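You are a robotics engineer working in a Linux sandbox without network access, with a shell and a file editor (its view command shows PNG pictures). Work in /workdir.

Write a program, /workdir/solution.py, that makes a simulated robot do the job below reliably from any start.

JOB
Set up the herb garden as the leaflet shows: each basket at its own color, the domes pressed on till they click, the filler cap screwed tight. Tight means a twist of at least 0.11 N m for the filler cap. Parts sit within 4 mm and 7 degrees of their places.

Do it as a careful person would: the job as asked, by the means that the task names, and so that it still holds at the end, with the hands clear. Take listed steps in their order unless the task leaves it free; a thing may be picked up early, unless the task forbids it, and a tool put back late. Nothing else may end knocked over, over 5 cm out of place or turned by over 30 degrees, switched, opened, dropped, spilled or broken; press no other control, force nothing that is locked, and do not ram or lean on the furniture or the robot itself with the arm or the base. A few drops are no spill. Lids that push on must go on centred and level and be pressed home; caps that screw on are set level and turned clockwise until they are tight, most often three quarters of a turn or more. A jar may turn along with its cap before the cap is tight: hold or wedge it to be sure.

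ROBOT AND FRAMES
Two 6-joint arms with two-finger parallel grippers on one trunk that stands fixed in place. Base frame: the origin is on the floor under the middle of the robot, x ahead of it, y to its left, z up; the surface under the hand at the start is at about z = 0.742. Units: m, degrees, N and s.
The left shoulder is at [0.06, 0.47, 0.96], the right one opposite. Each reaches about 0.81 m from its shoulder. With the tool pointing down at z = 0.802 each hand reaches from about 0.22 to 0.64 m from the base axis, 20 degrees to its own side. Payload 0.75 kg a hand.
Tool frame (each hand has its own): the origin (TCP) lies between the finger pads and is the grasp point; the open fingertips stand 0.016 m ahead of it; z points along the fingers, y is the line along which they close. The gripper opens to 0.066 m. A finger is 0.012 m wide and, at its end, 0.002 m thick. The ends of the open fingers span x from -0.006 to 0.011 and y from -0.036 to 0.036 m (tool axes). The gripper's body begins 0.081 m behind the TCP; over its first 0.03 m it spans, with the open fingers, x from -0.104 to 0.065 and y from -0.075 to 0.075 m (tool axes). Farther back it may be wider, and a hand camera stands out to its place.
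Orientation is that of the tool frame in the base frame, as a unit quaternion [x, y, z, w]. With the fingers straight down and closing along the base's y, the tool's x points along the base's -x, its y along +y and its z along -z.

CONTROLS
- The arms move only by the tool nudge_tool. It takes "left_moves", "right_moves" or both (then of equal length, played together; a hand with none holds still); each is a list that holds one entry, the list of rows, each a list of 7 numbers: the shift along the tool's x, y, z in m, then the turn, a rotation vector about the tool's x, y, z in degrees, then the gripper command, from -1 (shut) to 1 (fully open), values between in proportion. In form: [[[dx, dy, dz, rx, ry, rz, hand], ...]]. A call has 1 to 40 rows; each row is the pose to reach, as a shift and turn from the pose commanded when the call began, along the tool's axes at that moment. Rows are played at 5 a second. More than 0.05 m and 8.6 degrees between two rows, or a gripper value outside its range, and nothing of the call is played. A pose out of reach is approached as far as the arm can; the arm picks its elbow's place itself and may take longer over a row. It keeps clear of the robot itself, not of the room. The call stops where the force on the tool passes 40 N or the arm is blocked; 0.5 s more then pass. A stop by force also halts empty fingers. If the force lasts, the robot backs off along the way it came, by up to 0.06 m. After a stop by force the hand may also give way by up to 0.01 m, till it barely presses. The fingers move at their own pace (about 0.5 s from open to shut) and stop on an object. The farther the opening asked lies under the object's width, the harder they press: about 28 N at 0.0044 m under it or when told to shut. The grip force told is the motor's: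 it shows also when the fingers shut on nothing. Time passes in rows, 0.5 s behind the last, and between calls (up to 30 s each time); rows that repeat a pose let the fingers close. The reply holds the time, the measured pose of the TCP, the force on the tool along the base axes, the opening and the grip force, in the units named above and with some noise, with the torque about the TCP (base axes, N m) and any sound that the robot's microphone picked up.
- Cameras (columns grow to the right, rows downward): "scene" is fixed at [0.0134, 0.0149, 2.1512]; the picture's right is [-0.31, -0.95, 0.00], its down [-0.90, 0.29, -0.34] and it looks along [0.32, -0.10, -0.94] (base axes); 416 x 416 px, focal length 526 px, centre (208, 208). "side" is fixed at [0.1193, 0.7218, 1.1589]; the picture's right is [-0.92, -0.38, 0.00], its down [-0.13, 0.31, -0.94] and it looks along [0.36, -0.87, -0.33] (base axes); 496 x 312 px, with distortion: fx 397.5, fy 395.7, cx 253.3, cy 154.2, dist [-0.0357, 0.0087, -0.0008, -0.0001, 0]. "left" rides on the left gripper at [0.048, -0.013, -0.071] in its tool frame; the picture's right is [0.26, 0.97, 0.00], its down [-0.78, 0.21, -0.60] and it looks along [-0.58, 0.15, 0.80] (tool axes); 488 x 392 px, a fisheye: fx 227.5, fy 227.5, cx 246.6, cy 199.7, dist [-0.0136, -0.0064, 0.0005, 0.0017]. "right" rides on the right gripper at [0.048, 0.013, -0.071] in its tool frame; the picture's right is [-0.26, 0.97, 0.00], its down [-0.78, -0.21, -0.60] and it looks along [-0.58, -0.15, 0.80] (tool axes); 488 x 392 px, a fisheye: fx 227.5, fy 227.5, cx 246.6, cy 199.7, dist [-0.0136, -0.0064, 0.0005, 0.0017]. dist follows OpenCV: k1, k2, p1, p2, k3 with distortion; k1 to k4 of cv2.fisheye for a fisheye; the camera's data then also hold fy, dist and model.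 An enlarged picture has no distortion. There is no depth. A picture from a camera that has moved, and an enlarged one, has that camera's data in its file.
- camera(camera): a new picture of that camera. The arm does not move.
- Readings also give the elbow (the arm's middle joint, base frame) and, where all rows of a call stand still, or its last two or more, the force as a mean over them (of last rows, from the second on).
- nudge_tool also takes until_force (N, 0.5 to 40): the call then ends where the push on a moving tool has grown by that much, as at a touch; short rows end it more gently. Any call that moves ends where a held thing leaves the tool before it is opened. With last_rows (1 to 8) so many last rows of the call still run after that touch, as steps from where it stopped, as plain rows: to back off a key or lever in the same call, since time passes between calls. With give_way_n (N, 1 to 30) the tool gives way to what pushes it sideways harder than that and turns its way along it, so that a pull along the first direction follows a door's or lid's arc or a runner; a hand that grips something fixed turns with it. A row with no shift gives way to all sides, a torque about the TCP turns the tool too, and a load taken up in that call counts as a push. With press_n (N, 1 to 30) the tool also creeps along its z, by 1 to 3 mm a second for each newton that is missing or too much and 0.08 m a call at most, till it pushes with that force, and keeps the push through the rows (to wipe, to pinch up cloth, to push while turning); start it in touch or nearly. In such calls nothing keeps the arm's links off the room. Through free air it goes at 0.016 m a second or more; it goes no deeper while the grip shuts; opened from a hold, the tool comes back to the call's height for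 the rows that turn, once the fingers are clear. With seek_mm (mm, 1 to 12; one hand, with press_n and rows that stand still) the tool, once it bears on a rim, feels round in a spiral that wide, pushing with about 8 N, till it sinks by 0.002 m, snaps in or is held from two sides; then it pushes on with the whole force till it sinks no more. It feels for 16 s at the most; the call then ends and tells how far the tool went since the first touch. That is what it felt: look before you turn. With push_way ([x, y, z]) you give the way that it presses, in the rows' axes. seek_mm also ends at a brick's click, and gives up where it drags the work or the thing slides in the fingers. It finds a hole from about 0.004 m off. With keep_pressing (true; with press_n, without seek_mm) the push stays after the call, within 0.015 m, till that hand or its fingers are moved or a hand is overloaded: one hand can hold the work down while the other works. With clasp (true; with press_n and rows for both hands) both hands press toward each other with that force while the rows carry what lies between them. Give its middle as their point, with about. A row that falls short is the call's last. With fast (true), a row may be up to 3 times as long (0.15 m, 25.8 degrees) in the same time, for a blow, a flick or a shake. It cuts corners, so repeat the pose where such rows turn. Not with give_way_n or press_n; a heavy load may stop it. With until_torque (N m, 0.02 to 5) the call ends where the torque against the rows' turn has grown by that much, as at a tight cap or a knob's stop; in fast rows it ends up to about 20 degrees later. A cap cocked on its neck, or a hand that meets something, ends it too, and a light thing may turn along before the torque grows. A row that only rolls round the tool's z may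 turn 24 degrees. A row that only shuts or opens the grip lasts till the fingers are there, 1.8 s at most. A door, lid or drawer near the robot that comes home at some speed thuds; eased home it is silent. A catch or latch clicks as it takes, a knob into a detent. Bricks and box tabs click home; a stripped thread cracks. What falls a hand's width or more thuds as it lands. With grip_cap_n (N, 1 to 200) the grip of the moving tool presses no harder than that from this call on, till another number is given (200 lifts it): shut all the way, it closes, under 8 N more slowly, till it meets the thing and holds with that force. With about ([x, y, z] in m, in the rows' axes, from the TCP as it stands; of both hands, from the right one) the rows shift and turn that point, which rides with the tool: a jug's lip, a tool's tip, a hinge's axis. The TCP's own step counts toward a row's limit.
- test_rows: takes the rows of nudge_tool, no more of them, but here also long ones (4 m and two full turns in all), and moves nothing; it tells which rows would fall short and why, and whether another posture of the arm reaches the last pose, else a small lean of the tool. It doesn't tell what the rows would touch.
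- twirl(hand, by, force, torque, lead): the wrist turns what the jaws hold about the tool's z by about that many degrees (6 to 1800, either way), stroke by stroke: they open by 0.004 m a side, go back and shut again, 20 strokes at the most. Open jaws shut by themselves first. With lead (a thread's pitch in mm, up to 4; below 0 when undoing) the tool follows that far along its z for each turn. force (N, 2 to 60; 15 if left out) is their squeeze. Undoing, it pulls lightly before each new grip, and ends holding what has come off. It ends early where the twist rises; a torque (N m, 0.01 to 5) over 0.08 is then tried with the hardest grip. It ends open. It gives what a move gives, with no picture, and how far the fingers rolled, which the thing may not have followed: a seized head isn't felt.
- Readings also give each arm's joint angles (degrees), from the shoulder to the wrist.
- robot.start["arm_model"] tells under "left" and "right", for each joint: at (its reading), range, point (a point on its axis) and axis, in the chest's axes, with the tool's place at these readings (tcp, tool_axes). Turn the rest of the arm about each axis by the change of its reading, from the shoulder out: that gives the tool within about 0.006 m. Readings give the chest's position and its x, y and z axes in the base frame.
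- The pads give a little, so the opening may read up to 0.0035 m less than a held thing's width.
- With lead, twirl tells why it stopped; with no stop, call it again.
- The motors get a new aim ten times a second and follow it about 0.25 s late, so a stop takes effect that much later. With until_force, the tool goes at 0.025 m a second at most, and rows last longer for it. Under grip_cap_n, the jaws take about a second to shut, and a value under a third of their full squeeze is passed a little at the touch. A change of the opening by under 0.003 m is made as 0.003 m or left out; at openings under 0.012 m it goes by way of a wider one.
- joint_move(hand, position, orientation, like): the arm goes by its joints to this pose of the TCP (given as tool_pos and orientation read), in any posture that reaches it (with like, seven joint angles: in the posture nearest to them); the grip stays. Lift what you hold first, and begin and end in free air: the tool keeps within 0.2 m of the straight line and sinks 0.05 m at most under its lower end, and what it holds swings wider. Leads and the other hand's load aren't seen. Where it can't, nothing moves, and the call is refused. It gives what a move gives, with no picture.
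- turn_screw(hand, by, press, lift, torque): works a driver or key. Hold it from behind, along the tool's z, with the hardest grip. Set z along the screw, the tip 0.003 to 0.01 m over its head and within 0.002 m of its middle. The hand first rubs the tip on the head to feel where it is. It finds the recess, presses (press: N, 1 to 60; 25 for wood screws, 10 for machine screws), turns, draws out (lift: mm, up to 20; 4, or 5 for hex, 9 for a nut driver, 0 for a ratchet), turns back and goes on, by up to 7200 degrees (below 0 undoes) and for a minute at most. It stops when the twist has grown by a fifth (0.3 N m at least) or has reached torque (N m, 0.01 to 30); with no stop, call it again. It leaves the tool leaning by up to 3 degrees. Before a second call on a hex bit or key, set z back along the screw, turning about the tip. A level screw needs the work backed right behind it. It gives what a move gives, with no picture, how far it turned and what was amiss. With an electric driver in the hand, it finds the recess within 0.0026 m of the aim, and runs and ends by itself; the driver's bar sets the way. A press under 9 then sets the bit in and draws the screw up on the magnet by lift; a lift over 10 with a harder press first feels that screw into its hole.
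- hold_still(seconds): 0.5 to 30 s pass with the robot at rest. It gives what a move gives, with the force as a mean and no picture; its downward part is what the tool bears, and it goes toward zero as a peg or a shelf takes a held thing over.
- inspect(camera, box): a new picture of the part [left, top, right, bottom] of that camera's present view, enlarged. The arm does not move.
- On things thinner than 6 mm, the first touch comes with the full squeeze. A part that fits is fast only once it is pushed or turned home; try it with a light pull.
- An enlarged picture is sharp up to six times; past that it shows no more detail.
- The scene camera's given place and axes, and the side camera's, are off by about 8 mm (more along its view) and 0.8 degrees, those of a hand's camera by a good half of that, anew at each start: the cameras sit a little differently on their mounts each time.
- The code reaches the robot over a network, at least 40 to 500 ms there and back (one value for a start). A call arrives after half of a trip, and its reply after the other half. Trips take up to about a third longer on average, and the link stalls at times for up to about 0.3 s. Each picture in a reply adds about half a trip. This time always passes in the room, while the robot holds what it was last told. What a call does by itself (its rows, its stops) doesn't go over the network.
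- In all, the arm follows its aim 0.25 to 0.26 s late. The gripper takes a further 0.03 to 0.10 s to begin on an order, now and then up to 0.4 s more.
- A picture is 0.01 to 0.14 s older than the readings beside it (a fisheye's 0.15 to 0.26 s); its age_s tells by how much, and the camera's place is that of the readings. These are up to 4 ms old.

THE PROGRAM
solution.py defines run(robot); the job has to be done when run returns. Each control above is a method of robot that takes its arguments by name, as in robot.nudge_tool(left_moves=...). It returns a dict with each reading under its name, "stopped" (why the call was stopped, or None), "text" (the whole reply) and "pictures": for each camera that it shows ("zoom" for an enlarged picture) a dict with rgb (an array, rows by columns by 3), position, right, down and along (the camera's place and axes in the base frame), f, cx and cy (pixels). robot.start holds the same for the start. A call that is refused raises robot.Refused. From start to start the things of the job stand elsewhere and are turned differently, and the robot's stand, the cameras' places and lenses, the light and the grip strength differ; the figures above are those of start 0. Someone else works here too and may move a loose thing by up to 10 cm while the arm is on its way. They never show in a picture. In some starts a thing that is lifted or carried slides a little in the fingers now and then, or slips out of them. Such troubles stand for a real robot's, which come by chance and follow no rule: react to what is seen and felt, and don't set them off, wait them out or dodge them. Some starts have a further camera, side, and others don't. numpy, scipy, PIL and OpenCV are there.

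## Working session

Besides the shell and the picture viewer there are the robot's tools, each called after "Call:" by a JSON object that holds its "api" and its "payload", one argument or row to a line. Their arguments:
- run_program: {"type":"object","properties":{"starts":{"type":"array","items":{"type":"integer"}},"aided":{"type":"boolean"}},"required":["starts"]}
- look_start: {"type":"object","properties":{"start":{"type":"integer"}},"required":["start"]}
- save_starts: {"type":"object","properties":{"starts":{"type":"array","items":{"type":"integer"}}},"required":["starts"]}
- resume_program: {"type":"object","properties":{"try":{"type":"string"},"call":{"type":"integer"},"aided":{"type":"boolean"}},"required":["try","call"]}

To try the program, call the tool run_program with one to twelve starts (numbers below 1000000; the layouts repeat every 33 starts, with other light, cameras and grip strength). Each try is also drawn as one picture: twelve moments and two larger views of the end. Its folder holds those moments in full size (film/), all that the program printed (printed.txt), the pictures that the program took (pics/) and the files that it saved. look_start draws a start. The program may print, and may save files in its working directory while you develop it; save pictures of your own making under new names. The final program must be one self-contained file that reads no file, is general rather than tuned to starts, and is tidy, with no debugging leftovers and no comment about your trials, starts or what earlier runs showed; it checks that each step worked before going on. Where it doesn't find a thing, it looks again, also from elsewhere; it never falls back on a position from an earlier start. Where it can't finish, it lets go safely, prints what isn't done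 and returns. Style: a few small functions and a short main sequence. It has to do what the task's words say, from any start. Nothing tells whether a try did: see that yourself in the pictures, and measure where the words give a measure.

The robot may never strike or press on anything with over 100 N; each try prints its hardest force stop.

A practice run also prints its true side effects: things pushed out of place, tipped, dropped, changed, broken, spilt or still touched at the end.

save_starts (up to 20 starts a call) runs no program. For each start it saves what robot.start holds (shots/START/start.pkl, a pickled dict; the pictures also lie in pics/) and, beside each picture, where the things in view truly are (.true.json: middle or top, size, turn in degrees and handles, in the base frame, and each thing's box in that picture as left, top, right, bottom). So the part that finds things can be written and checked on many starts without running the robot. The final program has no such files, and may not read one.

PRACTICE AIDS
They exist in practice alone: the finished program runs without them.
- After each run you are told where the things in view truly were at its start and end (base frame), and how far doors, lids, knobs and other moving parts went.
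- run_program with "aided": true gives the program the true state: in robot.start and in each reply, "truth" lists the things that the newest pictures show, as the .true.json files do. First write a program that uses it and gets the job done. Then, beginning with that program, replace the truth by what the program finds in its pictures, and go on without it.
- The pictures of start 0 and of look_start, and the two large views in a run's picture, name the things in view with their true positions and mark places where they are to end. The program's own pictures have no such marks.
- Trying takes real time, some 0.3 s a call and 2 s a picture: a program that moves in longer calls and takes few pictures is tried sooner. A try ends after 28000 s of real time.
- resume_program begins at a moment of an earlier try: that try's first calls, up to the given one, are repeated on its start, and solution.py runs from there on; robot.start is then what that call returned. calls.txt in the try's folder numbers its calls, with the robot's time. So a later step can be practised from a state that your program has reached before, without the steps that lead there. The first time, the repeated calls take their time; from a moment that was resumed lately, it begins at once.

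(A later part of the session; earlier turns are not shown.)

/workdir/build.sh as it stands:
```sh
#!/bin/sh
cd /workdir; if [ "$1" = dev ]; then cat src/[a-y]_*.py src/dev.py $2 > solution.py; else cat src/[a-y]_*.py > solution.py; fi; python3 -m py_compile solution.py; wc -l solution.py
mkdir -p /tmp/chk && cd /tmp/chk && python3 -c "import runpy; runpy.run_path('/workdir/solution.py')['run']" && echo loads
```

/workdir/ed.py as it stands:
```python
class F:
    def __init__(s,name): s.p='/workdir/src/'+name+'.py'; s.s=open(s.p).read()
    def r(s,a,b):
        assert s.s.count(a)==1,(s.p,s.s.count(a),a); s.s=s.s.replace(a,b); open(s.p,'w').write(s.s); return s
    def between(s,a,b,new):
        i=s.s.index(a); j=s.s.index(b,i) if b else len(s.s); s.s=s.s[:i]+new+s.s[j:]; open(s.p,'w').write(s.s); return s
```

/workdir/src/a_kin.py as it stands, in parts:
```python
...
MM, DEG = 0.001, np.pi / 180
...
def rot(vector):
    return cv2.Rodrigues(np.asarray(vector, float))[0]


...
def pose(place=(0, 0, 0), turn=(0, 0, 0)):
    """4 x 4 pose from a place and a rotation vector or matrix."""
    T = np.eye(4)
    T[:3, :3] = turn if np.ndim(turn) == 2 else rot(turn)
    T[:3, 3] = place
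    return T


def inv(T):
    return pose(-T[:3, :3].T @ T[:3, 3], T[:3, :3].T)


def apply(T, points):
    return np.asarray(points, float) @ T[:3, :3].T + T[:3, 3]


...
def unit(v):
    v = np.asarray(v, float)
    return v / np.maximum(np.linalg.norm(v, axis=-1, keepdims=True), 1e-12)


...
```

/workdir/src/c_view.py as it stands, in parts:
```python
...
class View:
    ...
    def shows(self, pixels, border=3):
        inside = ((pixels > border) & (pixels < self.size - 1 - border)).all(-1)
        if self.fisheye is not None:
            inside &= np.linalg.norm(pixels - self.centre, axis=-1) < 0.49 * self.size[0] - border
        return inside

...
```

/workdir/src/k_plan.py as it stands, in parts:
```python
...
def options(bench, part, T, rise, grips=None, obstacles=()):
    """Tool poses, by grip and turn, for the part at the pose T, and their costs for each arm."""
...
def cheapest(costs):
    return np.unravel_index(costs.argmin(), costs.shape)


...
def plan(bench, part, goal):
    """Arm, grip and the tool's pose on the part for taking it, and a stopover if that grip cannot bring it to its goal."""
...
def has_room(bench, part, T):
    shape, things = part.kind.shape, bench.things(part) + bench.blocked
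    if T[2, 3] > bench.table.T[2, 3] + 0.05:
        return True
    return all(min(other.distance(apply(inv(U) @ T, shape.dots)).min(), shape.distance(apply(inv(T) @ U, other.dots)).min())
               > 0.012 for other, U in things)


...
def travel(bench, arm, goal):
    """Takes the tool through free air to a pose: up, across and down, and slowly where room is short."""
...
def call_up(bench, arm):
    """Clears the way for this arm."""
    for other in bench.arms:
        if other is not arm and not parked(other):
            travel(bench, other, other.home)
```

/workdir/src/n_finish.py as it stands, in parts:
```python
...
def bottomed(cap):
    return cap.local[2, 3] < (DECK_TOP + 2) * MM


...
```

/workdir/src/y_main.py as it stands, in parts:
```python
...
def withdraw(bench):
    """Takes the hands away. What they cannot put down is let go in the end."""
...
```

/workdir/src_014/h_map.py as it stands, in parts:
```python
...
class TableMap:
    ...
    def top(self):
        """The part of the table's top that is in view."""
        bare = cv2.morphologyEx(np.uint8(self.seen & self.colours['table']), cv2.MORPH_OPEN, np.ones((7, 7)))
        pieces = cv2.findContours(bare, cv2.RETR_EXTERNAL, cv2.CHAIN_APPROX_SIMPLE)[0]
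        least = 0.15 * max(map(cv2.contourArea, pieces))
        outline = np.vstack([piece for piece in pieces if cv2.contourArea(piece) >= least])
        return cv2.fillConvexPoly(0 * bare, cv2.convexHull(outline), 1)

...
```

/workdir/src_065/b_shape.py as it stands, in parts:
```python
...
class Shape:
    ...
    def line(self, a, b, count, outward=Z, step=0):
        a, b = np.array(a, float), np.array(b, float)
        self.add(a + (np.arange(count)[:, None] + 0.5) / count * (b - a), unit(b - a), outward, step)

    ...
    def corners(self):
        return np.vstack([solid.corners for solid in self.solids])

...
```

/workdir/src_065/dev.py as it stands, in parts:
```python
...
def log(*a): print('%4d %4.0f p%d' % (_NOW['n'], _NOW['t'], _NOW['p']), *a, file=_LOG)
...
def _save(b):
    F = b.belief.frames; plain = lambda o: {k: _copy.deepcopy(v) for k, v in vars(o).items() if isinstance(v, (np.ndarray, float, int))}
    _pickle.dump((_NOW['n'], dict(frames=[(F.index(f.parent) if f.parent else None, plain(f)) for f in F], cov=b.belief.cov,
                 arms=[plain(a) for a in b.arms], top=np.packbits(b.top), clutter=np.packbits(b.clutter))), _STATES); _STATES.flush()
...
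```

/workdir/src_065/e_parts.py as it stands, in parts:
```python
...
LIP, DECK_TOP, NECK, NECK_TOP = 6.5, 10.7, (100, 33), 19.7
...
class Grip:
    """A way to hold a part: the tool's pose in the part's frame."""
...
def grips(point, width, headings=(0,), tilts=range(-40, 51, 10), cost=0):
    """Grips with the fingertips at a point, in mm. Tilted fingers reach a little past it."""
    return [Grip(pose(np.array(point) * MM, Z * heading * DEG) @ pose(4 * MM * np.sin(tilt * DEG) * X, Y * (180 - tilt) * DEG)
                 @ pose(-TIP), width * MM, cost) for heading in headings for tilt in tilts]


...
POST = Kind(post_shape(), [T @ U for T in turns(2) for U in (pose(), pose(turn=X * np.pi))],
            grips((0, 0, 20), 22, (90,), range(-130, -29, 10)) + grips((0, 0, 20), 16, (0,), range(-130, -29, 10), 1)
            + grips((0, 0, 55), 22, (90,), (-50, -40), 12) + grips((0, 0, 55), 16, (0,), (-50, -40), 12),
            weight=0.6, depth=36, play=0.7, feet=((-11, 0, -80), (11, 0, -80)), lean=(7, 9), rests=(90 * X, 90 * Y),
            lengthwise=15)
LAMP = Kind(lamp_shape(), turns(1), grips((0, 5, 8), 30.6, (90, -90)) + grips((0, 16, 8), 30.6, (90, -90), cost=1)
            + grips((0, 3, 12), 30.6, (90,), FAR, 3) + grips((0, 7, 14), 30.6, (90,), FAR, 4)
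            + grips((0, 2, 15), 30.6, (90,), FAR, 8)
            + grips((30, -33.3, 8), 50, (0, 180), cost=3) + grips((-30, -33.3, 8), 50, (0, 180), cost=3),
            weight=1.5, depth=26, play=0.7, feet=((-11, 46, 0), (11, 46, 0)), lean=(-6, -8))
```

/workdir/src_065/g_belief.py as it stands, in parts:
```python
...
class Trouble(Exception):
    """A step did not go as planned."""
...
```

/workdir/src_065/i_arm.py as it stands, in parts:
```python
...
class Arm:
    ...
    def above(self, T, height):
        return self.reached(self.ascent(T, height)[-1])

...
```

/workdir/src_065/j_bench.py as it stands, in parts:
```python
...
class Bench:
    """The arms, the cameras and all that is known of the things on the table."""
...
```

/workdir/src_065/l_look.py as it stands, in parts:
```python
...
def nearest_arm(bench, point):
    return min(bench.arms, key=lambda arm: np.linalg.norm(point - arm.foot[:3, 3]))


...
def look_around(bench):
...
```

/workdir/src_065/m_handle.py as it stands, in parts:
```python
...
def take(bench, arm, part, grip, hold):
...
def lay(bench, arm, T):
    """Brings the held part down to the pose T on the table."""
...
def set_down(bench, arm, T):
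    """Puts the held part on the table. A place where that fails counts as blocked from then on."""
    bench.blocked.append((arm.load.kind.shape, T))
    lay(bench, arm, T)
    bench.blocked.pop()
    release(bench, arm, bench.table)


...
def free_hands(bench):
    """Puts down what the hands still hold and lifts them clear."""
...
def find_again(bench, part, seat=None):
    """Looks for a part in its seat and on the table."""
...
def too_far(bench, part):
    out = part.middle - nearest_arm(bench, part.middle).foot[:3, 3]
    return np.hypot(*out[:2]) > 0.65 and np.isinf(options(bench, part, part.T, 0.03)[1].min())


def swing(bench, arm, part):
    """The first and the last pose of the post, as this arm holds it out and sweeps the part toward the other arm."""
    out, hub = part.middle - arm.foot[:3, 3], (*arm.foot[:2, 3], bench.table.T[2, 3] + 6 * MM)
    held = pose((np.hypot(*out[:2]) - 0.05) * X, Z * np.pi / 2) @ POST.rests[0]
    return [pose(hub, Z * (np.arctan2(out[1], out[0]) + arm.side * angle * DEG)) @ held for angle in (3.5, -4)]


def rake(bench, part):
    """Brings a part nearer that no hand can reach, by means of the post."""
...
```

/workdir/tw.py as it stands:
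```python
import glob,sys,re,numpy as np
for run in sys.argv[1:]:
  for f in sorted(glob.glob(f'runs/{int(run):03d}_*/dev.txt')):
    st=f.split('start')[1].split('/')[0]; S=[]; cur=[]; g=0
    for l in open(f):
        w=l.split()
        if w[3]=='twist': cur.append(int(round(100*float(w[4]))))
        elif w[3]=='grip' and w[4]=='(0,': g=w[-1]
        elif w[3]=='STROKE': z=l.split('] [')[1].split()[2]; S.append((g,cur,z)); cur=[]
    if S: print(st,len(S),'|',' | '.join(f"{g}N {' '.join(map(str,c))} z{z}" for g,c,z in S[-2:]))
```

```bash
cd /workdir && grep -E "STEP|SEEN|LOWER|PLACED|TROUBLE|STROKE|fit .* (filler|deck)|TEXT|line|grip" runs/074_start199/dev.txt | cut -c1-150 | head -70
```

```text
   4  228 p1    fit right deck 0.90 119 m 1.76 [ 0.9  0.3 -0.   0.   0.1  0.4]
   4  228 p1    fit right filler cap 0.91 57 m 1.13 [ 0.7  0.5 -6.  -1.9  3.  -0. ]
   4  228 p1 SEEN ['tank', 'deck', 'filler cap'] [101.24  33.5   12.77]
   4  228 p1 STEP filler cap
   4  228 p1 PLACED filler cap [ 1.2  0.5 -3.9 -1.9  2.9  0.2]
   4  228 p1 STEP deck
   4  228 p1 PLACED deck [ 0.5 -0.6 -0.4 -0.   0.  -0. ]
   4  228 p1 STEP filler cap
   6  231 p2    fit right filler cap 0.94 61 m 1.08 [ 0.2 -0.1 -0.4  0.2 -0.5 -0. ]
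   7  233 p2    line right miss [-1.61 -1.22  0.27] [0.03 0.02 0.09] F [1.8, 1.2, 2.1] w 42.9 ()
   8  235 p2    line right miss [-0.    0.25 -0.33] [ 0.06 -0.08  0.24] F [1.5, 1.0, 1.5] w 42.9 0
   9  235 p3    fit right filler cap 0.91 61 m 1.18 [ 0.2  0.1 -0.9  0.5 -1.  -0. ]
  10  237 p3    grip (0, 18) w 32.0 17.5
  18  257 p3    grip (0.052000000000000005,) w 51.8 0.1
  19  264 p3  STROKE [0 0 0 0 0 0 0] [101.3  33.4  11.7  -1.3   1.4   0.2]
  20  264 p4    fit right deck 0.88 196 m 1.90 [ 0.8  0.3  0.1 -0.1 -0.   0.2]
  20  264 p4    fit right filler cap 0.93 61 m 1.19 [-1.1 -0.  -0.   0.2 -0.4  0.1]
  21  266 p4    line right miss [1.99 0.59 1.12] [0.22 0.08 0.1 ] F [-6.7, -5.8, 1.2] w 51.8 0
  22  268 p4    grip (0, 18) w 32.0 16.8
  30  288 p4    grip (0.052000000000000005,) w 51.8 0.0
  31  295 p4  STROKE [0 0 0 0 0 0 0] [100.8  33.4  11.8  -1.1   1.    0.3]
  32  295 p5    fit right deck 0.90 196 m 1.90 [ 0.2  0.   0.1 -0.1 -0.   0.2]
  32  295 p5    fit right filler cap 0.93 61 m 1.29 [-0.6 -0.3 -0.5 -0.  -0.3  0. ]
  33  297 p5    line right miss [ 0.96 -0.05  1.66] [-0.1  -0.07 -0.04] F [-7.3, -5.1, 0.4] w 51.8 0
  34  299 p5    grip (0, 18) w 32.0 16.4
  42  319 p5    grip (0.052000000000000005,) w 52.2 0.1
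  43  326 p5  STROKE [0 0 0 0 0 0 0] [100.5  33.1  11.5  -1.1   0.8   0.3]
  44  326 p6    fit right deck 0.91 197 m 1.89 [-0.5 -0.  -0.1 -0.  -0.  -0.7]
  44  326 p6    fit right filler cap 0.93 61 m 1.22 [ 0.  -1.3 -0.2  0.2 -0.3 -0.1]
  45  328 p6    line right miss [ 0.61 -0.92 -0.38] [ 0.07  0.16 -0.03] F [-7.9, -5.9, 0.6] w 52.2 0
  46  330 p6    grip (0, 18) w 32.0 16.7
  54  350 p6    grip (0.052000000000000005,) w 52.2 0.0
  55  356 p6  STROKE [0 0 0 0 0 0 0] [100.5  32.3  11.4  -0.9   0.5   0.3]
  56  356 p7    fit right deck 0.91 186 m 1.89 [-0.3  0.   0.1 -0.   0.  -0.6]
  56  356 p7    fit right filler cap 0.95 61 m 1.28 [ 0.  -0.5 -0.1  0.3 -0.3 -0. ]
  57  358 p7    line right miss [2.05 0.76 2.55] [ 0.38 -0.24 -0.07] F [-4.7, -2.9, 1.6] w 52.2 0
  58  361 p7    grip (0, 18) w 32.0 17.3
  66  381 p7    grip (0.052000000000000005,) w 51.8 0.1
  67  388 p7  STROKE [0 0 0 0 0 0 0] [100.5  32.1  11.4  -0.6   0.3   0.3]
  68  388 p8    fit right deck 0.90 184 m 1.91 [ 0.2 -0.1 -0.  -0.  -0.  -0.4]
  68  388 p8    fit right filler cap 0.90 61 m 1.26 [-0.2 -0.2 -0.4  0.1 -0.2  0. ]
  69  390 p8    line right miss [ 0.59 -0.99 -0.23] [-0.13  0.05 -0.23] F [-6.6, -6.1, 0.4] w 51.8 0
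  70  391 p8    grip (0, 28) w 32.0 25.7
  78  412 p8    grip (0.052000000000000005,) w 51.8 0.1
  79  418 p8  STROKE [0 0 0 0 0 0 0] [100.4  32.   11.1  -0.4   0.1   0.3]
  80  418 p9    fit right deck 0.90 184 m 1.92 [ 0.6 -0.3  0.1  0.  -0.  -0.3]
  80  418 p9    fit right filler cap 0.90 61 m 1.24 [-0.3  0.5  0.   0.1 -0.1  0. ]
  81  420 p9    line right miss [ 1.33 -0.4   0.25] [ 0.04 -0.27 -0.04] F [-4.9, -4.0, 1.5] w 51.8 0
  82  422 p9    grip (0, 28) w 31.7 25.8
  90  442 p9    grip (0.052000000000000005,) w 51.8 0.0
  91  449 p9  STROKE [0 0 0 0 0 0 0] [100.2  32.4  11.1  -0.3   0.    0.3]
  92  449 p10    fit right deck 0.89 184 m 1.89 [-0.2 -0.  -0.1  0.   0.  -0.4]
  92  449 p10    fit right filler cap 0.98 61 m 1.29 [ 0.6 -0.1  0.1 -0.1  0.2 -0. ]
  93  451 p10    line right miss [ 0.2   0.2  -0.61] [-0.06 -0.28  0.07] F [8.3, 6.8, -2.5] w 51.8 0
  95  456 p11    fit right filler cap 0.96 61 m 1.18 [-0.  -0.4 -0.1  0.1  0.1 -0. ]
  96  458 p11    line right miss [ 0.4  -0.31  0.47] [ 0.05 -0.11 -0.15] F [1.5, 1.0, 2.3] w 42.9 ()
  97  460 p11    line right miss [1.01 0.14 1.11] [ 0.2  -0.11 -0.01] F [1.4, 0.4, 1.7] w 42.9 0
  98  460 p12    fit right filler cap 0.91 61 m 1.23 [-0.1 -0.1 -0.3 -0.2 -0.  -0. ]
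  99  462 p12    grip (0, 18) w 32.0 16.8
 100  464 p12    line right miss [ 0.24 -0.62 -0.47] [ 0.02  0.02 -0.19] F [2.1, 1.2, -6.3] w 32.0 0
 101  466 p12    line right miss [ 0.19 -0.28 -0.97] [ 0.18 -0.19  0.02] F [0.5, 0.5, 2.3] w 32.0 2
 102  468 p12    grip (0.042,) w 41.9 0.1
 104  470 p13    fit right deck 0.86 204 m 1.99 [ 0.3 -0.5 -0.3 -0.  -0.   0.1]
 104  470 p13    fit right filler cap 0.92 61 m 1.13 [ 0.6 -0.2  3.4  0.5  0.3 -0. ]
 104  470 p13 TROUBLE it does not get tight
 108  476 p14    fit right deck 0.83 152 m 1.71 [ 0.  -0.2 -0.3 -0.  -0.1  0.1]
 108  476 p14    fit right filler cap 0.94 63 m 1.14 [ 0.1  0.2  0.3  0.3  0.6 -0. ]
 110  480 p15    fit right deck 0.77 271 m 1.95 [-0.2 -0.4  0.2 -0.  -0.   0.1]
 110  480 p15    fit right filler cap 0.90 64 m 1.08 [-0.4 -0.1  0.2  0.3  0.2  0. ]
 112  484 p16    fit right deck 0.79 188 m 2.03 [-0.2 -0.   0.2 -0.1 -0.   0. ]
```

```bash
cd /workdir && grep -E "STEP|PLACED|TROUBLE|STROKE" runs/074_start199/dev.txt | tail -9 | cut -c1-150; python3 tw.py 74; cat > t.py <<'E'
from ed import F
f=F('n_finish')
f.r('''def bottomed(cap):
    return cap.local[2, 3] < (DECK_TOP + 2) * MM
''','''def gap_under(cap):
    return cap.local[2, 3] - DECK_TOP * MM
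''')
f.r("    if not bottomed(cap):\n","    if gap_under(cap) > 3.5 * MM:\n")
f.r("or bottomed(cap):","or gap_under(cap) < 3.5 * MM:")
f.r("and bottomed(cap):","and gap_under(cap) < 2 * MM:")
E
python3 t.py; cat runs/065_start197/printed.txt | sort | uniq -c; cat src/a_kin.py; cat mock.py | head -80
```

```text
  91  449 p9  STROKE [0 0 0 0 0 0 0] [100.2  32.4  11.1  -0.3   0.    0.3]
 104  470 p13 TROUBLE it does not get tight
 127  523 p18  STROKE [0 0 0 0 0 0 0] [100.3  32.9  17.2   1.3   1.   -0. ]
 139  554 p19  STROKE [0 0 0 0 0 0 0] [100.   33.7  15.9   1.3   0.7  -0. ]
 151  585 p20  STROKE [0 0 0 0 0 0 0] [100.2  33.3  14.3   1.2   0.6  -0. ]
 160  606 p21  STROKE [0 0 1 1] [100.3  33.4  12.5   1.    0.5  -0. ]
 162  609 p22 PLACED filler cap [ 0.5  0.2 -5.1  1.   0.5 -0. ]
 162  609 p22 STEP deck
 162  609 p22 PLACED deck [ 0.3 -0.6 -0.5 -0.1 -0.  -0.2]
199 11 | 16.0N 6 1 6 -2 0 5 5 z14.3 | 15.7N 5 6 25 25 z12.5
      1 Stopped, as the lamp could not be fitted. Not done: lamp
     11 lamp: no grip reaches both the part and its place
      1 lamp: stopped in row 5 (right hand): the held thing left the tool; the commanded pose is now the measured one
"""Sets up the herb garden in the leaflet's order: pump, deck, filler cap, baskets, sponges, domes, post and lamp.

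The parts are found by their colours and followed by their outlines, which also shows the errors of the arms and the
cameras. Each step is checked by sight, the cap also by its twist and each dome by its click. The job is at the end.
"""
from dataclasses import dataclass
from functools import cache, cached_property
from itertools import islice, product
from operator import itemgetter

import cv2
import numpy as np
from scipy import ndimage
from scipy.optimize import linear_sum_assignment
from scipy.spatial import ConvexHull
from scipy.spatial.transform import Rotation

MM, DEG = 0.001, np.pi / 180
X, Y, Z = np.eye(3)


# ---------------------------------------------------------------- poses

def rot(vector):
    return cv2.Rodrigues(np.asarray(vector, float))[0]


def rotvec(matrix):
    return Rotation.from_matrix(matrix[:3, :3]).as_rotvec()


def pose(place=(0, 0, 0), turn=(0, 0, 0)):
    """4 x 4 pose from a place and a rotation vector or matrix."""
    T = np.eye(4)
    T[:3, :3] = turn if np.ndim(turn) == 2 else rot(turn)
    T[:3, 3] = place
    return T


def inv(T):
    return pose(-T[:3, :3].T @ T[:3, 3], T[:3, :3].T)


def apply(T, points):
    return np.asarray(points, float) @ T[:3, :3].T + T[:3, 3]


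def raised(T, height):
    return pose(height * Z) @ T


def unit(v):
    v = np.asarray(v, float)
    return v / np.maximum(np.linalg.norm(v, axis=-1, keepdims=True), 1e-12)


def cross(a, b):
    return np.array([a[1] * b[2] - a[2] * b[1], a[2] * b[0] - a[0] * b[2], a[0] * b[1] - a[1] * b[0]])
"""kinematic mock: ideal arms, faked perception"""
import os; os.environ["OPENBLAS_NUM_THREADS"]="1"; os.environ["OMP_NUM_THREADS"]="1"
import glob, sys, pickle, lay as LAY, time, traceback
for _f in sorted(glob.glob('/workdir/src/[a-y]_*.py')): exec(compile(open(_f).read(),_f,'exec'))
np.set_printoptions(precision=2,suppress=True,linewidth=220)
def truth_poses(things):
    out={}
    for t in things:
        n=t['name']; key={'herb garden tank':'tank','garden pump':'pump','herb garden deck':'deck','peat sponge':'sponge','lamp post':'post','grow lamp':'lamp','filler cap':'filler cap'}.get(n,n.replace(' pod',''))
        T=pose((*t['centre'][:2],t['foot_top_z'][0]),Z*t['yaw']*DEG)
        if key=='tank': T=T@pose((0,-.0125,0))
        if key=='post': T=T@POST.rests[0]
        out.setdefault(key,[]).append(T)
    return out
class Mock:
    class Refused(Exception): pass
    def __init__(self,i):
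        self.start=pickle.load(open(f'/workdir/shots/{i}/start.pkl','rb')); s=self.start; self.t=0; self.n=0; self.p=0
        self.cmd={a:pose(s[a+'_tool_pos'],Rotation.from_quat(s[a+'_orientation']).as_matrix()) for a in ('left','right')}
        self.mount={a:inv(self.cmd[a])@View(s['pictures'][a],None).given for a in self.cmd}
        self.foot={a:pose((.06,y,.96)) for a,y in (('left',.47),('right',-.47))}
        self.q={a:joints_for(inv(self.foot[a])@self.cmd[a]) for a in self.cmd}; self.w={a:.066 for a in self.cmd}; self.stop_w={a:0 for a in self.cmd}
    def T(self,a): return self.foot[a]@chain(self.q[a])[6]
    def go(self,a,T):
        c=joints_for(inv(self.foot[a])@T); assert np.isfinite(c).all(),'command out of reach'
        g=weight(chain(c)); mid=c-LAG[:,0]-LAG[:,1]*g; band=LAG[:,2]+LAG[:,3]*abs(g)
        self.q[a]=np.clip(self.q[a],mid-band,mid+band); self.cmd[a]=T
    def reply(self):
        r={'stopped':None,'text':'','t':self.t}; self.n+=1
        for a in self.cmd:
            T=self.T(a); r.update({a+'_tool_pos':T[:3,3].round(4).tolist(),a+'_orientation':Rotation.from_matrix(T[:3,:3]).as_quat().round(3).tolist(),a+'_grip_width':max(self.w[a],self.stop_w[a]),a+'_wrist_force':[0,0,0],a+'_torque':[0,0,0],a+'_joint angles':[0]*7})
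        return r
    def nudge_tool(self,**k):
        for a in self.cmd:
            if a+'_moves' in k:
                S=self.cmd[a]; last=pose(); assert len(k[a+'_moves'][0])<=40
                for row in k[a+'_moves'][0]:
                    D=pose(row[:3],np.radians(row[3:6])); d=twist(inv(last)@D); last=D
                    if np.linalg.norm(d[:3])>.05 or np.linalg.norm(d[3:])>8.6*DEG or abs(row[6])>1: raise self.Refused(str(d))
                    self.go(a,S@D); self.w[a]=.033*(row[6]+1); self.t+=.2
        self.t+=.8; return self.reply()
    def joint_move(self,hand,position,orientation,like): self.go(hand,pose(position,Rotation.from_quat(orientation).as_matrix())); return self.reply()
    def camera(self,camera):
        p=dict(self.start['pictures'][camera]); self.p+=1; self.t+=.4
        if camera in self.cmd:
            C=self.T(camera)@self.mount[camera]; p.update(position=C[:3,3],right=C[:3,0],down=C[:3,1],along=C[:3,2])
        return {'pictures':{camera:p},'text':''}
    def inspect(self,camera,box): return {'pictures':{'zoom':self.camera(camera)['pictures'][camera]},'text':''}
if __name__=='__main__':
    exec(open('/workdir/mock_patch.py').read())
    for arg in sys.argv[1:]:
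        i,*d=map(int,arg.split(':')); LAYOUT=i%33; R=Mock(i); t0=time.time(); TR=truth_poses(LAY.things(LAYOUT))
        SHIFT=pose(np.r_[(truth_poses(LAY.things(i))['tank'][0]-TR['tank'][0])[:2,3]+np.array(d or (0,0))*MM,0])
        try: run(R)
        except Exception: traceback.print_exc(limit=-3)
        print('layout',arg,'t %.0f calls %d pics %d cpu %.0f'%(R.t,R.n,R.p,time.time()-t0))
```

View /workdir/runs/065_start197/film.png

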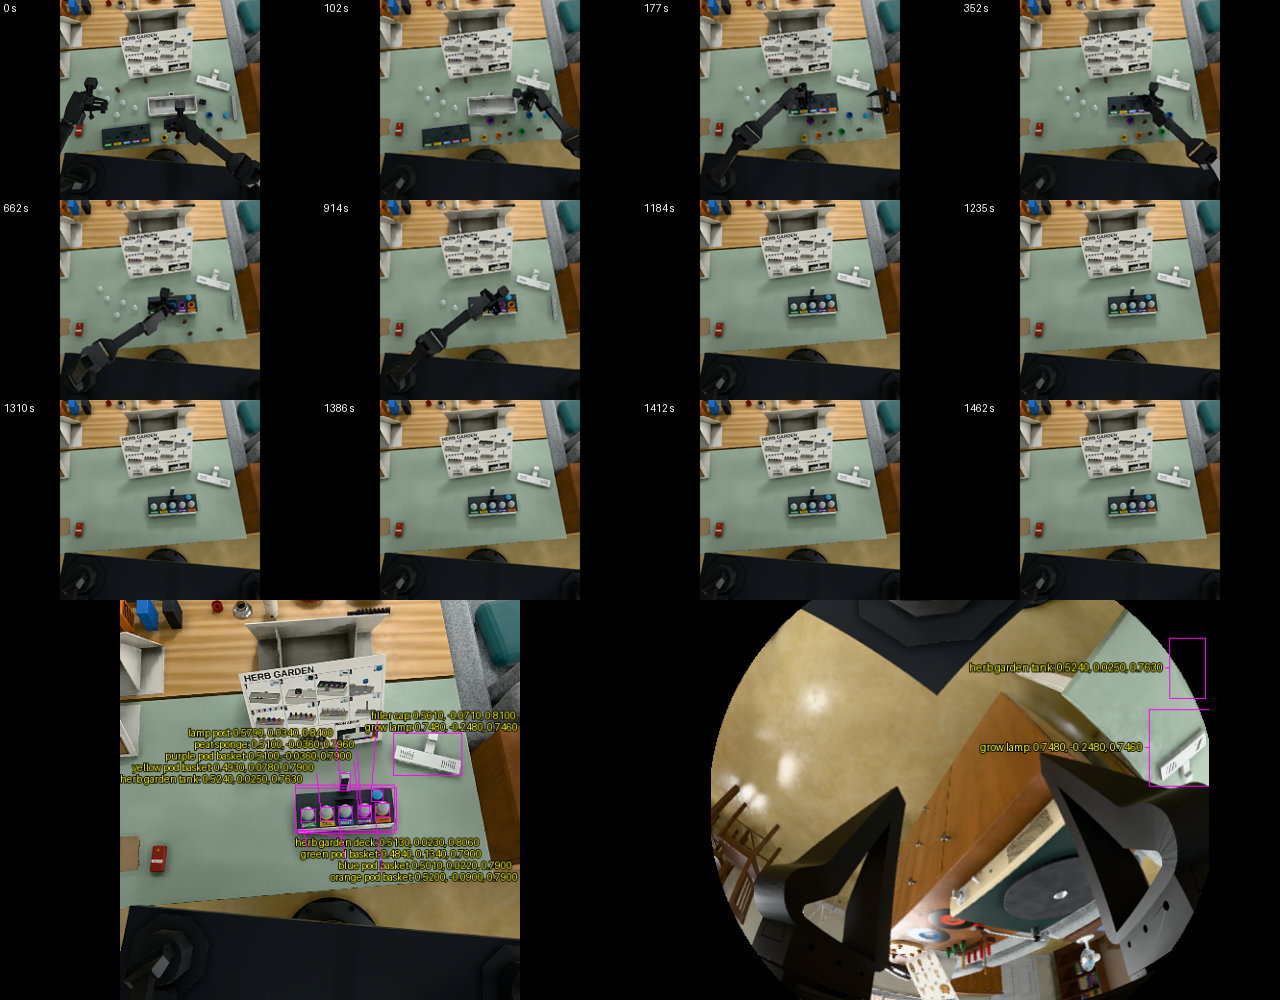

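```bash
cd /workdir && sed -n 1,75p src/b_shape.py; cat src/l_look.py; cat mock_patch.py
```

```text
# ---------------------------------------------------------------- shapes

class Solid:
    """Convex body, given by its corners in mm."""

    def __init__(self, corners):
        self.corners = np.asarray(corners, float) * MM
        self.planes = np.unique(ConvexHull(self.corners).equations.round(6), axis=0)
        self.middle = (self.corners.max(0) + self.corners.min(0)) / 2
        self.radius = np.linalg.norm(self.corners - self.middle, axis=1).max()

    def distance(self, points):
        return (points @ self.planes[:, :3].T + self.planes[:, 3]).max(-1)

    def hides(self, points, eye, margin):
        """Which points cannot be seen from the eye, with the body grown by the margin."""
        sight = self.middle - eye
        if sight @ sight - (unit(points - eye) @ sight).max(initial=0) ** 2 > (self.radius + margin) ** 2:
            return False
        start = points @ self.planes[:, :3].T + self.planes[:, 3] - margin
        rate = (eye - points) @ self.planes[:, :3].T
        meet = -start / np.where(np.abs(rate) < 1e-12, 1e-12, rate)
        enter = np.where(rate < 0, meet, 0).max(1)
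        leave = np.where(rate >= 0, meet, 1).min(1)
        return np.maximum(enter, 0) < np.minimum(leave, 1)


def box(x0, x1, y0, y1, z0, z1):
    return Solid([(x, y, z) for x in (x0, x1) for y in (y0, y1) for z in (z0, z1)])


def cone(*profile, at=(0, 0)):
    """A round body, from its radii and their heights in turn."""
    return Solid([(at[0] + r * np.cos(a), at[1] + r * np.sin(a), z)
                  for r, z in zip(profile[::2], profile[1::2]) for a in np.arange(16) * np.pi / 8])


def spokes(count):
    a = (np.arange(count) + 0.5) * 2 * np.pi / count
    return np.column_stack([np.cos(a), np.sin(a), 0 * a])


class Shape:
    """A part's bodies and the edges that it shows in a picture; sizes are given in mm.

    Each edge point has a tangent and an outward direction. Its step tells whether the picture
    gets darker (-1) or brighter (+1) outward, or 0 where that depends on the background; it is doubled
    for an edge that shows only in some lights.
    """

    def __init__(self, *solids):
        self.solids, self.sides, self.shoulders = list(solids), [], []
        self.edges = np.zeros((0, 10))

    def add(self, points, tangents, outward, step):
        columns = [np.broadcast_to(c, (len(points), 3)) for c in (points * MM, tangents, outward)]
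        self.edges = np.vstack([self.edges, np.column_stack(columns + [np.full(len(points), step)])])

    def line(self, a, b, count, outward=Z, step=0):
        a, b = np.array(a, float), np.array(b, float)
        self.add(a + (np.arange(count)[:, None] + 0.5) / count * (b - a), unit(b - a), outward, step)

    def frame(self, x0, x1, y0, y1, z, counts, step=0, gap=0):
        self.line((x0 + gap, y0, z), (x1 - gap, y0, z), counts[0], -Y, step)
        self.line((x0 + gap, y1, z), (x1 - gap, y1, z), counts[0], Y, step)
        self.line((x0, y0 + gap, z), (x0, y1 - gap, z), counts[1], -X, step)
        self.line((x1, y0 + gap, z), (x1, y1 - gap, z), counts[1], X, step)

    def circle(self, r, z, count, x=0, y=0, step=0):
        out = spokes(count)
        self.add(out * r + (x, y, z), np.cross(Z, out), out, step)

    def side(self, a, ra, b, rb, count):


# ---------------------------------------------------------------- looking around

def views(bench, arm, spots):
    """Pictures with a target before the fingers, from those spots that the arm can get to. A spot is the target,
    the heading from the way out from the shoulder, the tool's tilt and its distance."""
    if not any(other.load for other in bench.arms):
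        call_up(bench, arm)
    for target, heading, tilt, distance in spots:
        out = target - arm.foot[:3, 3]
        T = pose(target, Z * (np.arctan2(out[1], out[0]) + arm.side * heading * DEG)) @ pose(turn=Y * (180 - tilt) * DEG)
        T = arm.lifted(T @ pose(distance * np.array([0.2, 0, -1])), 0, 0.56)
        if within_limits(arm.aim(T), 3 * DEG) and bench.hand_room(T, OPEN, bench.things()) > 0.02:
            arm.opening = OPEN
            travel(bench, arm, T)
            yield arm.shoot()


def calibrate(bench, arm):
    """Learns the arm's errors from views of the parts in several postures."""
    parts, oriented = bench.known(bench.leaflet), False
    if not parts:
        raise Trouble('the scene camera does not show the parts')
    far = parts[0].T[:3, 3]
    near = np.array([0.38, 0.3 * arm.side, far[2]])
    for view in views(bench, arm, ((far, 0, 0, 0.24), (near, 0, 0, 0.2), (near, 70, -15, 0.16), (far, 50, 20, 0.2),
                                   (far, -30, 25, 0.18))):
        oriented = oriented or bench.orient(view, parts)
        for part in bench.known():
            if oriented and np.linalg.norm((part.T - view.T)[:3, 3]) < 0.42:
                bench.observe(view, part)
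    if not oriented:
        raise Trouble(f'the {arm.name} camera does not show the parts')


def nearest_arm(bench, point):
    return min(bench.arms, key=lambda arm: np.linalg.norm(point - arm.foot[:3, 3]))


def table_views(bench, hints):
    """Pictures from the hands' cameras: of these points first, then of the whole table."""
    for point in hints:
        yield from views(bench, nearest_arm(bench, point), [(point, 0, tilt, 0.1) for tilt in (-20, 10, 35)])
    places = ((0.3, 0.58), (0.55, 0.55), (0.6, 0.25), (0.45, 0.05), (0.24, 0.15), (0.26, 0.35))
    for posture, arm in product(((0, -10, 0.24), (60, -25, 0.16)), bench.arms[::-1]):
        yield from views(bench, arm, [(np.array([x, y * arm.side, bench.table.T[2, 3]]), *posture) for x, y in places])


def sweep(bench, parts):
    """Looks over the table till all of these parts are found: warily, and then once more."""
    for wary in (True, False):
        pictures = table_views(bench, [part.lost_at for part in parts if part.lost_at is not None])
        while (missing := [part for part in parts if not part.located]) and (view := next(pictures, None)):
            bench.find([view], missing, wary)
    if missing:
        raise Trouble('no camera shows the ' + ' or the '.join(part.name for part in missing))


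def look_around(bench):
    for arm in bench.arms:
        arm.reset()
        arm.rise(max(1.03 - arm.tool.T[2, 3], 0.01))
    call_up(bench, None)
    overview = bench.overview()
    bench.find(overview, bench.parts)
    bench.find(overview, [bench.leaflet], wary=False)
    for arm in bench.arms:
        calibrate(bench, arm)
    call_up(bench, None)
    bench.find(overview, bench.parts)
    sweep(bench, [part for part in bench.parts if part is not bench.leaflet])
    bench.map_table(overview)


def seen_in(bench, view, parts):
    return [part for part in dict.fromkeys(parts) if bench.observe(view, part)]


def look(bench, arm, *parts):
    """Takes a picture with the hand's camera; returns those of the parts that it finds there."""
    return seen_in(bench, arm.shoot(), parts)


def look_on(bench, arm, target, radius):
    """Sets the free hand to watch a place from the side."""
    for view in islice(views(bench, arm, [(target, heading, 60, 0.32) for heading in (-45, -25, 0)]), 1):
        arm.gaze = view.around(target, radius)


def garden(bench):
    """The tank and all that is built on it."""
    parts = [bench.tank]
    for holder in parts:
        parts += [part for part in bench.parts if part.parent is holder]
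    return parts


def from_above(bench, part, radius):
    """An enlarged picture of what lies around the part, with both arms out of the way."""
    call_up(bench, None)
    return bench.scene.zoom(*bench.scene.shoot().around(part.middle, radius))


def find_garden(bench):
    """Makes sure of where the garden stands; it may have been pushed, or its deck drawn askew."""
    view, parts = from_above(bench, bench.tank, 0.3), garden(bench)
    seen = seen_in(bench, view, [part for part in parts if part in (bench.tank, bench.deck)])
    if not seen:
        bench.tank.slide(50, 15)
        if not bench.orient(view, parts):
            raise Trouble('the tank does not show')
    elif bench.deck in parts and bench.deck not in seen:
        bench.deck.attach(bench.tank, (20, 20, 4), (3, 2, 10), raised(bench.tank.T, (RIM - LIP / 2) * MM))
        if not bench.orient(view, [bench.deck]):
            raise Trouble('the deck does not show')


def shows(bench, part):
    """Looks at a part from several sides and tells whether it is there."""
    pictures = views(bench, nearest_arm(bench, part.middle), [(part.middle, heading, 35, 0.09) for heading in (-35, 0, 35)])
    seen = [part in seen_in(bench, view, garden(bench) + [part]) for view in pictures]
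    return 2 * sum(seen) > len(seen)


def label_colours(bench):
    """The colours of the deck's labels, hole by hole."""
    def hue(logs):
        return unit(logs - logs.mean(-1, keepdims=True))
    view = from_above(bench, bench.deck, 0.2)
    bench.observe(view, bench.deck)
    spots = np.array([[(x + u, v, DECK_TOP) for u in range(-18, 19, 2) for v in range(-49, -39)] for x, _ in HOLES])
    labels = hue(np.log(view.sample(view.pixels(apply(bench.deck.T, spots * MM))).mean(1) + 8))
    baskets = hue(np.array([(COLOURS[name][0], 0, COLOURS[name][1]) for name in bench.baskets]))
    return [list(bench.baskets)[k] for k in linear_sum_assignment(labels @ baskets.T, maximize=True)[1]]
Bench.orient=lambda s,v,p: True
Bench.observe=lambda s,v,p: True
EXTRA=pickle.load(open('/workdir/extra.pkl','rb'))
def _survey(b,views,parts,wary=True):
    parts=[p for p in parts if not p.located]
    if not parts: return
    rng=np.random.default_rng(LAYOUT); b.table.local=pose(TR['tank'][0][2,3]*Z); E=EXTRA[LAYOUT]; b.top=ndimage.shift(np.unpackbits(E['top']).reshape(b.top.shape),SHIFT[:2,3]/CELL,order=0)
    t=TR['tank'][0]; TR['leaflet']=list(E['leaflet']) or [pose(t[:3,3]+(.19,0,0),-Z*np.pi/2)]; TR['dome']=[T for T in E['dome'] if LAYOUT!=11 or T[0,3]<.68]
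    for p in parts:
        if TR.get(p.name): T=SHIFT@TR[p.name].pop()
        else:
            while True:
                T=SHIFT@pose((rng.uniform(.25,.55),rng.uniform(0,.45),t[2,3]))
                if has_room(b,p,T) and all(has_room(b,p,T@pose(d)) for d in .02*np.array([X,-X,Y,-Y])): break
        p.attach(b.table,1,1,T)
Bench.find=_survey; Bench.map_table=lambda b,v:0; Bench.survey=lambda b,p:b.find(0,p)
label_colours=lambda b:('green','yellow','blue','purple','orange')
_plan=plan
def plan(b,p,g):
    t=time.time(); r=_plan(b,p,g); R.stop_w[r[0].name]=r[1].width; T=p.T@r[2]; a=np.arctan2(-T[2,0],-T[2,2])/DEG
    if os.environ.get('V') or (p.name=='deck' and r[3] is not None): print('%s %s%.0f%s'%(p.name[:4],r[0].name[0].upper(),a,'' if r[3] is None else ' STOP%.2f'%r[3][2,3]),end='|')
    return r
def find_again(b,p,s=None): s and p.attach(s.holder,1,1,s.T); b.link.clicks=1
def free_hands(b): [setattr(a,'load',None) for a in b.arms]
_bs=best_stroke
def best_stroke(b,c):
    r=_bs(b,c); T=c.T@r[1][0]; print('STROKE %s%.0f x%d'%(r[0].name[0].upper(),np.arctan2(-T[2,0],-T[2,2])/DEG,15*len(r[1])-15),end='|'); return r
_tc=stroke
def stroke(a,c,h,s): f=_tc(a,c,h,s); c.local[2,3]=max(c.local[2,3]-(len(h)-1)*MM/8,.0107); return f+[True]*2*int(c.local[2,3]<.0108)
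_line=Arm.line
def line(a,T,push=None):
    _line(a,T,push)
    if push and push>10: a.link.clicks=1
Arm.line=line
_travel=travel
def travel(b,arm,goal):
    play=Arm.play
    def g(a,c):
        q0=a.joints.read; play(a,c); P=finely(np.vstack([q0,c-c[-1]+a.joints.read])); r=way_room(b,a,np.vstack([q0,P]))
        if r.min()<min(r[0]-3*MM,r[-1]-3*MM,8*MM): print('NEAR',a.load and a.load.name,np.int32(np.r_[r[0],r.min(),r[-1]]/MM),'%d/%d'%(r.argmin(),len(r)),end='|')
    Arm.play=g
    try:
        try: _travel(b,arm,goal)
        finally: Arm.play=play
    except Trouble as t:
        if os.environ.get('DBG'):
            print('\nNOWAY',arm.name,arm.tool.T[:3,3],arm.joints.read/DEG,goal[:3,3],arm.aim(goal)/DEG,'load',arm.load and arm.load.name, 'room',way_room(b,arm,[arm.joints.read,arm.aim(goal)])/MM)
            for h in (0,.03,.06,.1,.15,.2,.3): print(h,arm.aim(arm.above(goal,h))/DEG,arm.aim(arm.above(arm.tool.T,h))/DEG)
        raise
_fetch=fetch
def fetch(b,p):
    print('FETCH',p.name,end='|'); R.stop_w={k:p.kind.grips[0].width for k in R.stop_w}; return _fetch(b,p)
_take=take
def _rep(b,tag,arm,p,T,w):
    r=b.hand_room(T,w+SPARE,b.things(p))/MM; c=strain(arm,T)
    if r<0 or c>6: print('%s %s %s room %.1f strain %.1f q%s'%(tag,p.name[:6],arm.name[0],r,c,(arm.aim(T)/DEG)[[1,2,4]].round().astype(int)),end='|')
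def take(b,a,p,g,h): _rep(b,'take',a,p,p.T@h,g.width); return _take(b,a,p,g,h)
_release=release
def release(b,a,*k): _rep(b,'put',a,a.load,a.tool.T,a.hold.width); return _release(b,a,*k)
if os.environ.get('TIGHT'):
    _strain=strain
    def strain(arm,tools):
        q=np.moveaxis(arm.aim(tools),-1,0)/DEG
        return np.where((q[1]<68.5)&(q[2]>27)&(q[4]>21),_strain(arm,tools),np.inf)
```

```bash
cd /workdir && cat > t.py <<'E'
from ed import F
f=F('m_handle')
f.between('def too_far(bench, part):','def swing(','''def too_far(bench, part):
    out = part.middle - nearest_arm(bench, part.middle).foot[:3, 3]
    far = np.hypot(*out[:2]) > (0.55 if part.kind in FLAT else 0.65)
    return far and np.isinf(options(bench, part, part.T, 0.03)[1].min())


def drag(bench, part):
    """Draws a flat part nearer, with the shut fingers bearing on its top."""
    bodies = [apply(part.T, solid.corners) / MM for solid in part.kind.shape.solids]
    prods = [Grip(inv(part.T) @ prod.T, 0, 0) for corners in bodies
             for prod in grips((*corners.mean(0)[:2], corners[:, 2].max()), 0, range(-90, 91, 15), range(0, 51, 5))]
    tools, costs = options(bench, part, part.T, 0.02, prods)
    a, g, k = cheapest(costs)
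    arm, tool = bench.arms[a], tools[g, k]
    inward = unit((arm.foot - tool)[:3, 3] * (1, 1, 0))
    pulls = [length * rot(Z * angle * DEG) @ inward for length in (0.07, 0.035) for angle in (0, 25, -25, 50, -50)]
    pulls = [pull for pull in pulls if all(has_room(bench, part, pose(share * pull) @ part.T) for share in (0.5, 1))]
    if np.isinf(costs.min()) or not pulls:
        raise Trouble('it cannot be drawn nearer')
    call_up(bench, arm)
    arm.opening = 3 * MM
    travel(bench, arm, arm.above(tool, 0.02))
    arm.line(tool, push=4)
    arm.line(pose(pulls[0]) @ tool, push=4)


''')
f.between('def rake(bench, part):',None,'''def rake(bench, part):
    """Sweeps a part nearer by means of the post."""
    find_again(bench, bench.post)
    first, last = min((swing(bench, arm, part) for arm in bench.arms),
                      key=lambda poses: sum(options(bench, bench.post, T, 0.05)[1].min() for T in poses))
    arm, grip, hold, stopover = plan(bench, bench.post, first)
    take(bench, arm, bench.post, grip, hold)
    if stopover is not None:
        return set_down(bench, arm, stopover)
    lay(bench, arm, first)
    arm.line(last @ inv(first) @ arm.tool.T, push=0)


def bring_nearer(bench, part):
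    """Moves a part that is too far away for any grip."""
    if not shows(bench, part):
        part.missed.append(part.T)
        raise Trouble('it is not where it was')
    (drag if part.kind in FLAT else rake)(bench, part)
    free_hands(bench)
    find_again(bench, part)
''')
F('e_parts').r("lean=(-6, -8))\n","lean=(-6, -8))\nFLAT = POST, LAMP\n")
F('y_main').r("""part.parent is bench.table and part not in (bench.post, bench.lamp) and too_far(bench, part):
        rake(bench, part)""","""part.parent is bench.table and too_far(bench, part):
        bring_nearer(bench, part)""")
E
python3 t.py; cat > x9.py <<'E'

def _run(robot):
    bench = Bench(robot)
    try:
        look_around(bench); _save(bench); log('STEP', 'x')
        for part in (bench.lamp, bench.post):
            try:
                log('BEFORE', part.name, part.middle * 1000); bring_nearer(bench, part); log('AFTER', part.name, part.middle * 1000)
            except Trouble as t: print(part.name, t); free_hands(bench)
    except Trouble as t: print('Stopped', t)
    withdraw(bench)
E
./build.sh dev x9.py
```

```text
2295 solution.py
loads
```

Call:
{"api": "run_program", "payload": {
  "starts": [197,199]
}}

```text
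start 197: the program ran to its end; ended at 132 s after 79 calls; force stops 0; side effects: none; picture: runs/075_start197/film.png
truly, at the start (base frame, m): herb garden tank middle [0.524, 0.025, 0.763], turned -81.0 degrees; garden pump middle [0.555, -0.172, 0.753], turned 81.0 degrees; herb garden deck middle [0.305, 0.292, 0.746], turned -78.0 degrees; green pod basket middle [0.364, -0.168, 0.755], turned -88.0 degrees; peat sponge middle [0.586, 0.38, 0.758], turned -12.0 degrees; yellow pod basket middle [0.309, 0.057, 0.755], turned 90.0 degrees; peat sponge middle [0.416, -0.062, 0.758], turned -34.0 degrees; blue pod basket middle [0.47, -0.213, 0.755], turned -175.0 degrees; peat sponge middle [0.666, 0.207, 0.758], turned 101.0 degrees; purple pod basket middle [0.413, 0.027, 0.755], turned -88.0 degrees; peat sponge middle [0.347, -0.098, 0.758], turned 151.0 degrees; orange pod basket middle [0.328, -0.03, 0.755], turned -103.0 degrees; peat sponge middle [0.386, -0.277, 0.758], turned 123.0 degrees; lamp post middle [0.537, -0.376, 0.738], turned -85.0 degrees; grow lamp middle [0.726, -0.245, 0.746], turned -102.0 degrees; filler cap middle [0.482, -0.325, 0.739], turned -4.0 degrees
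truly, at the end (base frame, m): herb garden tank middle [0.524, 0.025, 0.763], turned -81.0 degrees; garden pump middle [0.555, -0.172, 0.753], turned 81.0 degrees; herb garden deck middle [0.305, 0.292, 0.746], turned -78.0 degrees; green pod basket middle [0.364, -0.168, 0.755], turned -88.0 degrees; peat sponge middle [0.586, 0.38, 0.758], turned -12.0 degrees; yellow pod basket middle [0.309, 0.057, 0.755], turned 90.0 degrees; peat sponge middle [0.416, -0.062, 0.758], turned -34.0 degrees; blue pod basket middle [0.47, -0.213, 0.755], turned -175.0 degrees; peat sponge middle [0.666, 0.207, 0.758], turned 101.0 degrees; purple pod basket middle [0.413, 0.027, 0.755], turned -88.0 degrees; peat sponge middle [0.347, -0.098, 0.758], turned 151.0 degrees; orange pod basket middle [0.328, -0.03, 0.755], turned -103.0 degrees; peat sponge middle [0.386, -0.277, 0.758], turned 123.0 degrees; lamp post middle [0.475, -0.389, 0.738], turned -85.0 degrees; grow lamp middle [0.66, -0.24, 0.746], turned -102.0 degrees; filler cap middle [0.482, -0.325, 0.739], turned -4.0 degrees

start 199: the program ran to its end; ended at 118 s after 59 calls; force stops 0; side effects: none; picture: runs/075_start199/film.png
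truly, at the start (base frame, m): herb garden tank middle [0.465, -0.088, 0.765], turned -90.0 degrees; garden pump middle [0.591, -0.305, 0.755], turned 111.0 degrees; herb garden deck middle [0.29, 0.15, 0.747], turned -92.0 degrees; green pod basket middle [0.358, -0.319, 0.757], turned -141.0 degrees; peat sponge middle [0.317, -0.109, 0.76], turned -175.0 degrees; yellow pod basket middle [0.356, -0.043, 0.757], turned -2.0 degrees; peat sponge middle [0.521, 0.122, 0.76], turned -154.0 degrees; blue pod basket middle [0.347, -0.394, 0.757], turned -126.0 degrees; peat sponge middle [0.595, -0.121, 0.76], turned 35.0 degrees; purple pod basket middle [0.286, -0.215, 0.757], turned 132.0 degrees; peat sponge middle [0.368, -0.529, 0.76], turned 101.0 degrees; orange pod basket middle [0.253, -0.137, 0.757], turned -81.0 degrees; peat sponge middle [0.501, -0.293, 0.76], turned -126.0 degrees; lamp post middle [0.333, -0.461, 0.74], turned -95.0 degrees; grow lamp middle [0.558, -0.46, 0.747], turned 19.0 degrees; filler cap middle [0.427, -0.325, 0.74], turned -62.0 degrees
truly, at the end (base frame, m): herb garden tank middle [0.465, -0.088, 0.765], turned -90.0 degrees; garden pump middle [0.591, -0.305, 0.755], turned 111.0 degrees; herb garden deck middle [0.29, 0.15, 0.747], turned -92.0 degrees; green pod basket middle [0.358, -0.319, 0.757], turned -141.0 degrees; peat sponge middle [0.317, -0.109, 0.76], turned -175.0 degrees; yellow pod basket middle [0.356, -0.043, 0.757], turned -2.0 degrees; peat sponge middle [0.521, 0.122, 0.76], turned -154.0 degrees; blue pod basket middle [0.347, -0.394, 0.757], turned -126.0 degrees; peat sponge middle [0.595, -0.121, 0.76], turned 35.0 degrees; purple pod basket middle [0.286, -0.215, 0.757], turned 132.0 degrees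; peat sponge middle [0.368, -0.529, 0.76], turned 101.0 degrees; orange pod basket middle [0.253, -0.137, 0.757], turned -81.0 degrees; peat sponge middle [0.501, -0.293, 0.76], turned -126.0 degrees; lamp post middle [0.333, -0.461, 0.74], turned -95.0 degrees; grow lamp middle [0.514, -0.448, 0.747], turned 52.0 degrees; filler cap middle [0.427, -0.325, 0.74], turned -62.0 degrees
post it is not where it was
```

```bash
cd /workdir && grep -E "BEFORE|AFTER|TROUBLE|TEXT|line" runs/075_start19[79]/dev.txt | cut -c1-170
```

```text
runs/075_start197/dev.txt:  37   76 p19 BEFORE lamp [ 727.45 -246.88  741.62]
runs/075_start197/dev.txt:  45   93 p22    line right miss [ 2.76 -1.7   3.94] [ 0.03 -0.65 -0.14] F [-11.5, -4.8, 10.0] w 3.6 4
runs/075_start197/dev.txt:  46   95 p22    line right miss [ 3.59 -3.96  4.49] [-0.05 -0.48 -0.27] F [8.6, 4.3, 0.7] w 3.6 4
runs/075_start197/dev.txt:  59  104 p32 AFTER lamp [ 661.01 -242.05  742.17]
runs/075_start197/dev.txt:  59  104 p32 BEFORE post [ 536.98 -378.33  734.98]
runs/075_start197/dev.txt:  65  122 p34    line right miss [-0.64 -1.17  2.42] [ 0.11  0.41 -0.24] F [-9.9, -1.7, 13.4] w 3.4 4
runs/075_start197/dev.txt:  66  124 p34    line right miss [ 3.28 -0.61  2.9 ] [-0.2  -0.55 -0.41] F [8.5, 1.6, 1.4] w 3.4 4
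runs/075_start197/dev.txt:  79  131 p44 AFTER post [ 475.1  -390.82  735.23]
runs/075_start199/dev.txt:  38   85 p20 BEFORE lamp [ 558.59 -463.77  744.82]
runs/075_start199/dev.txt:  44  104 p22    line right miss [1.69 0.37 3.06] [ 0.13  0.12 -0.23] F [-8.2, -1.9, 9.6] w 3.8 4
runs/075_start199/dev.txt:  45  106 p22    line right miss [5.7  2.23 3.33] [ 0.13 -0.74  0.25] F [8.4, 1.3, 2.0] w 3.8 4
runs/075_start199/dev.txt:  59  113 p33 AFTER lamp [ 515.33 -449.94  745.29]
runs/075_start199/dev.txt:  59  113 p33 BEFORE post [ 333.19 -461.86  737.77]
runs/075_start199/dev.txt:  59  113 p33 TROUBLE it is not where it was
```

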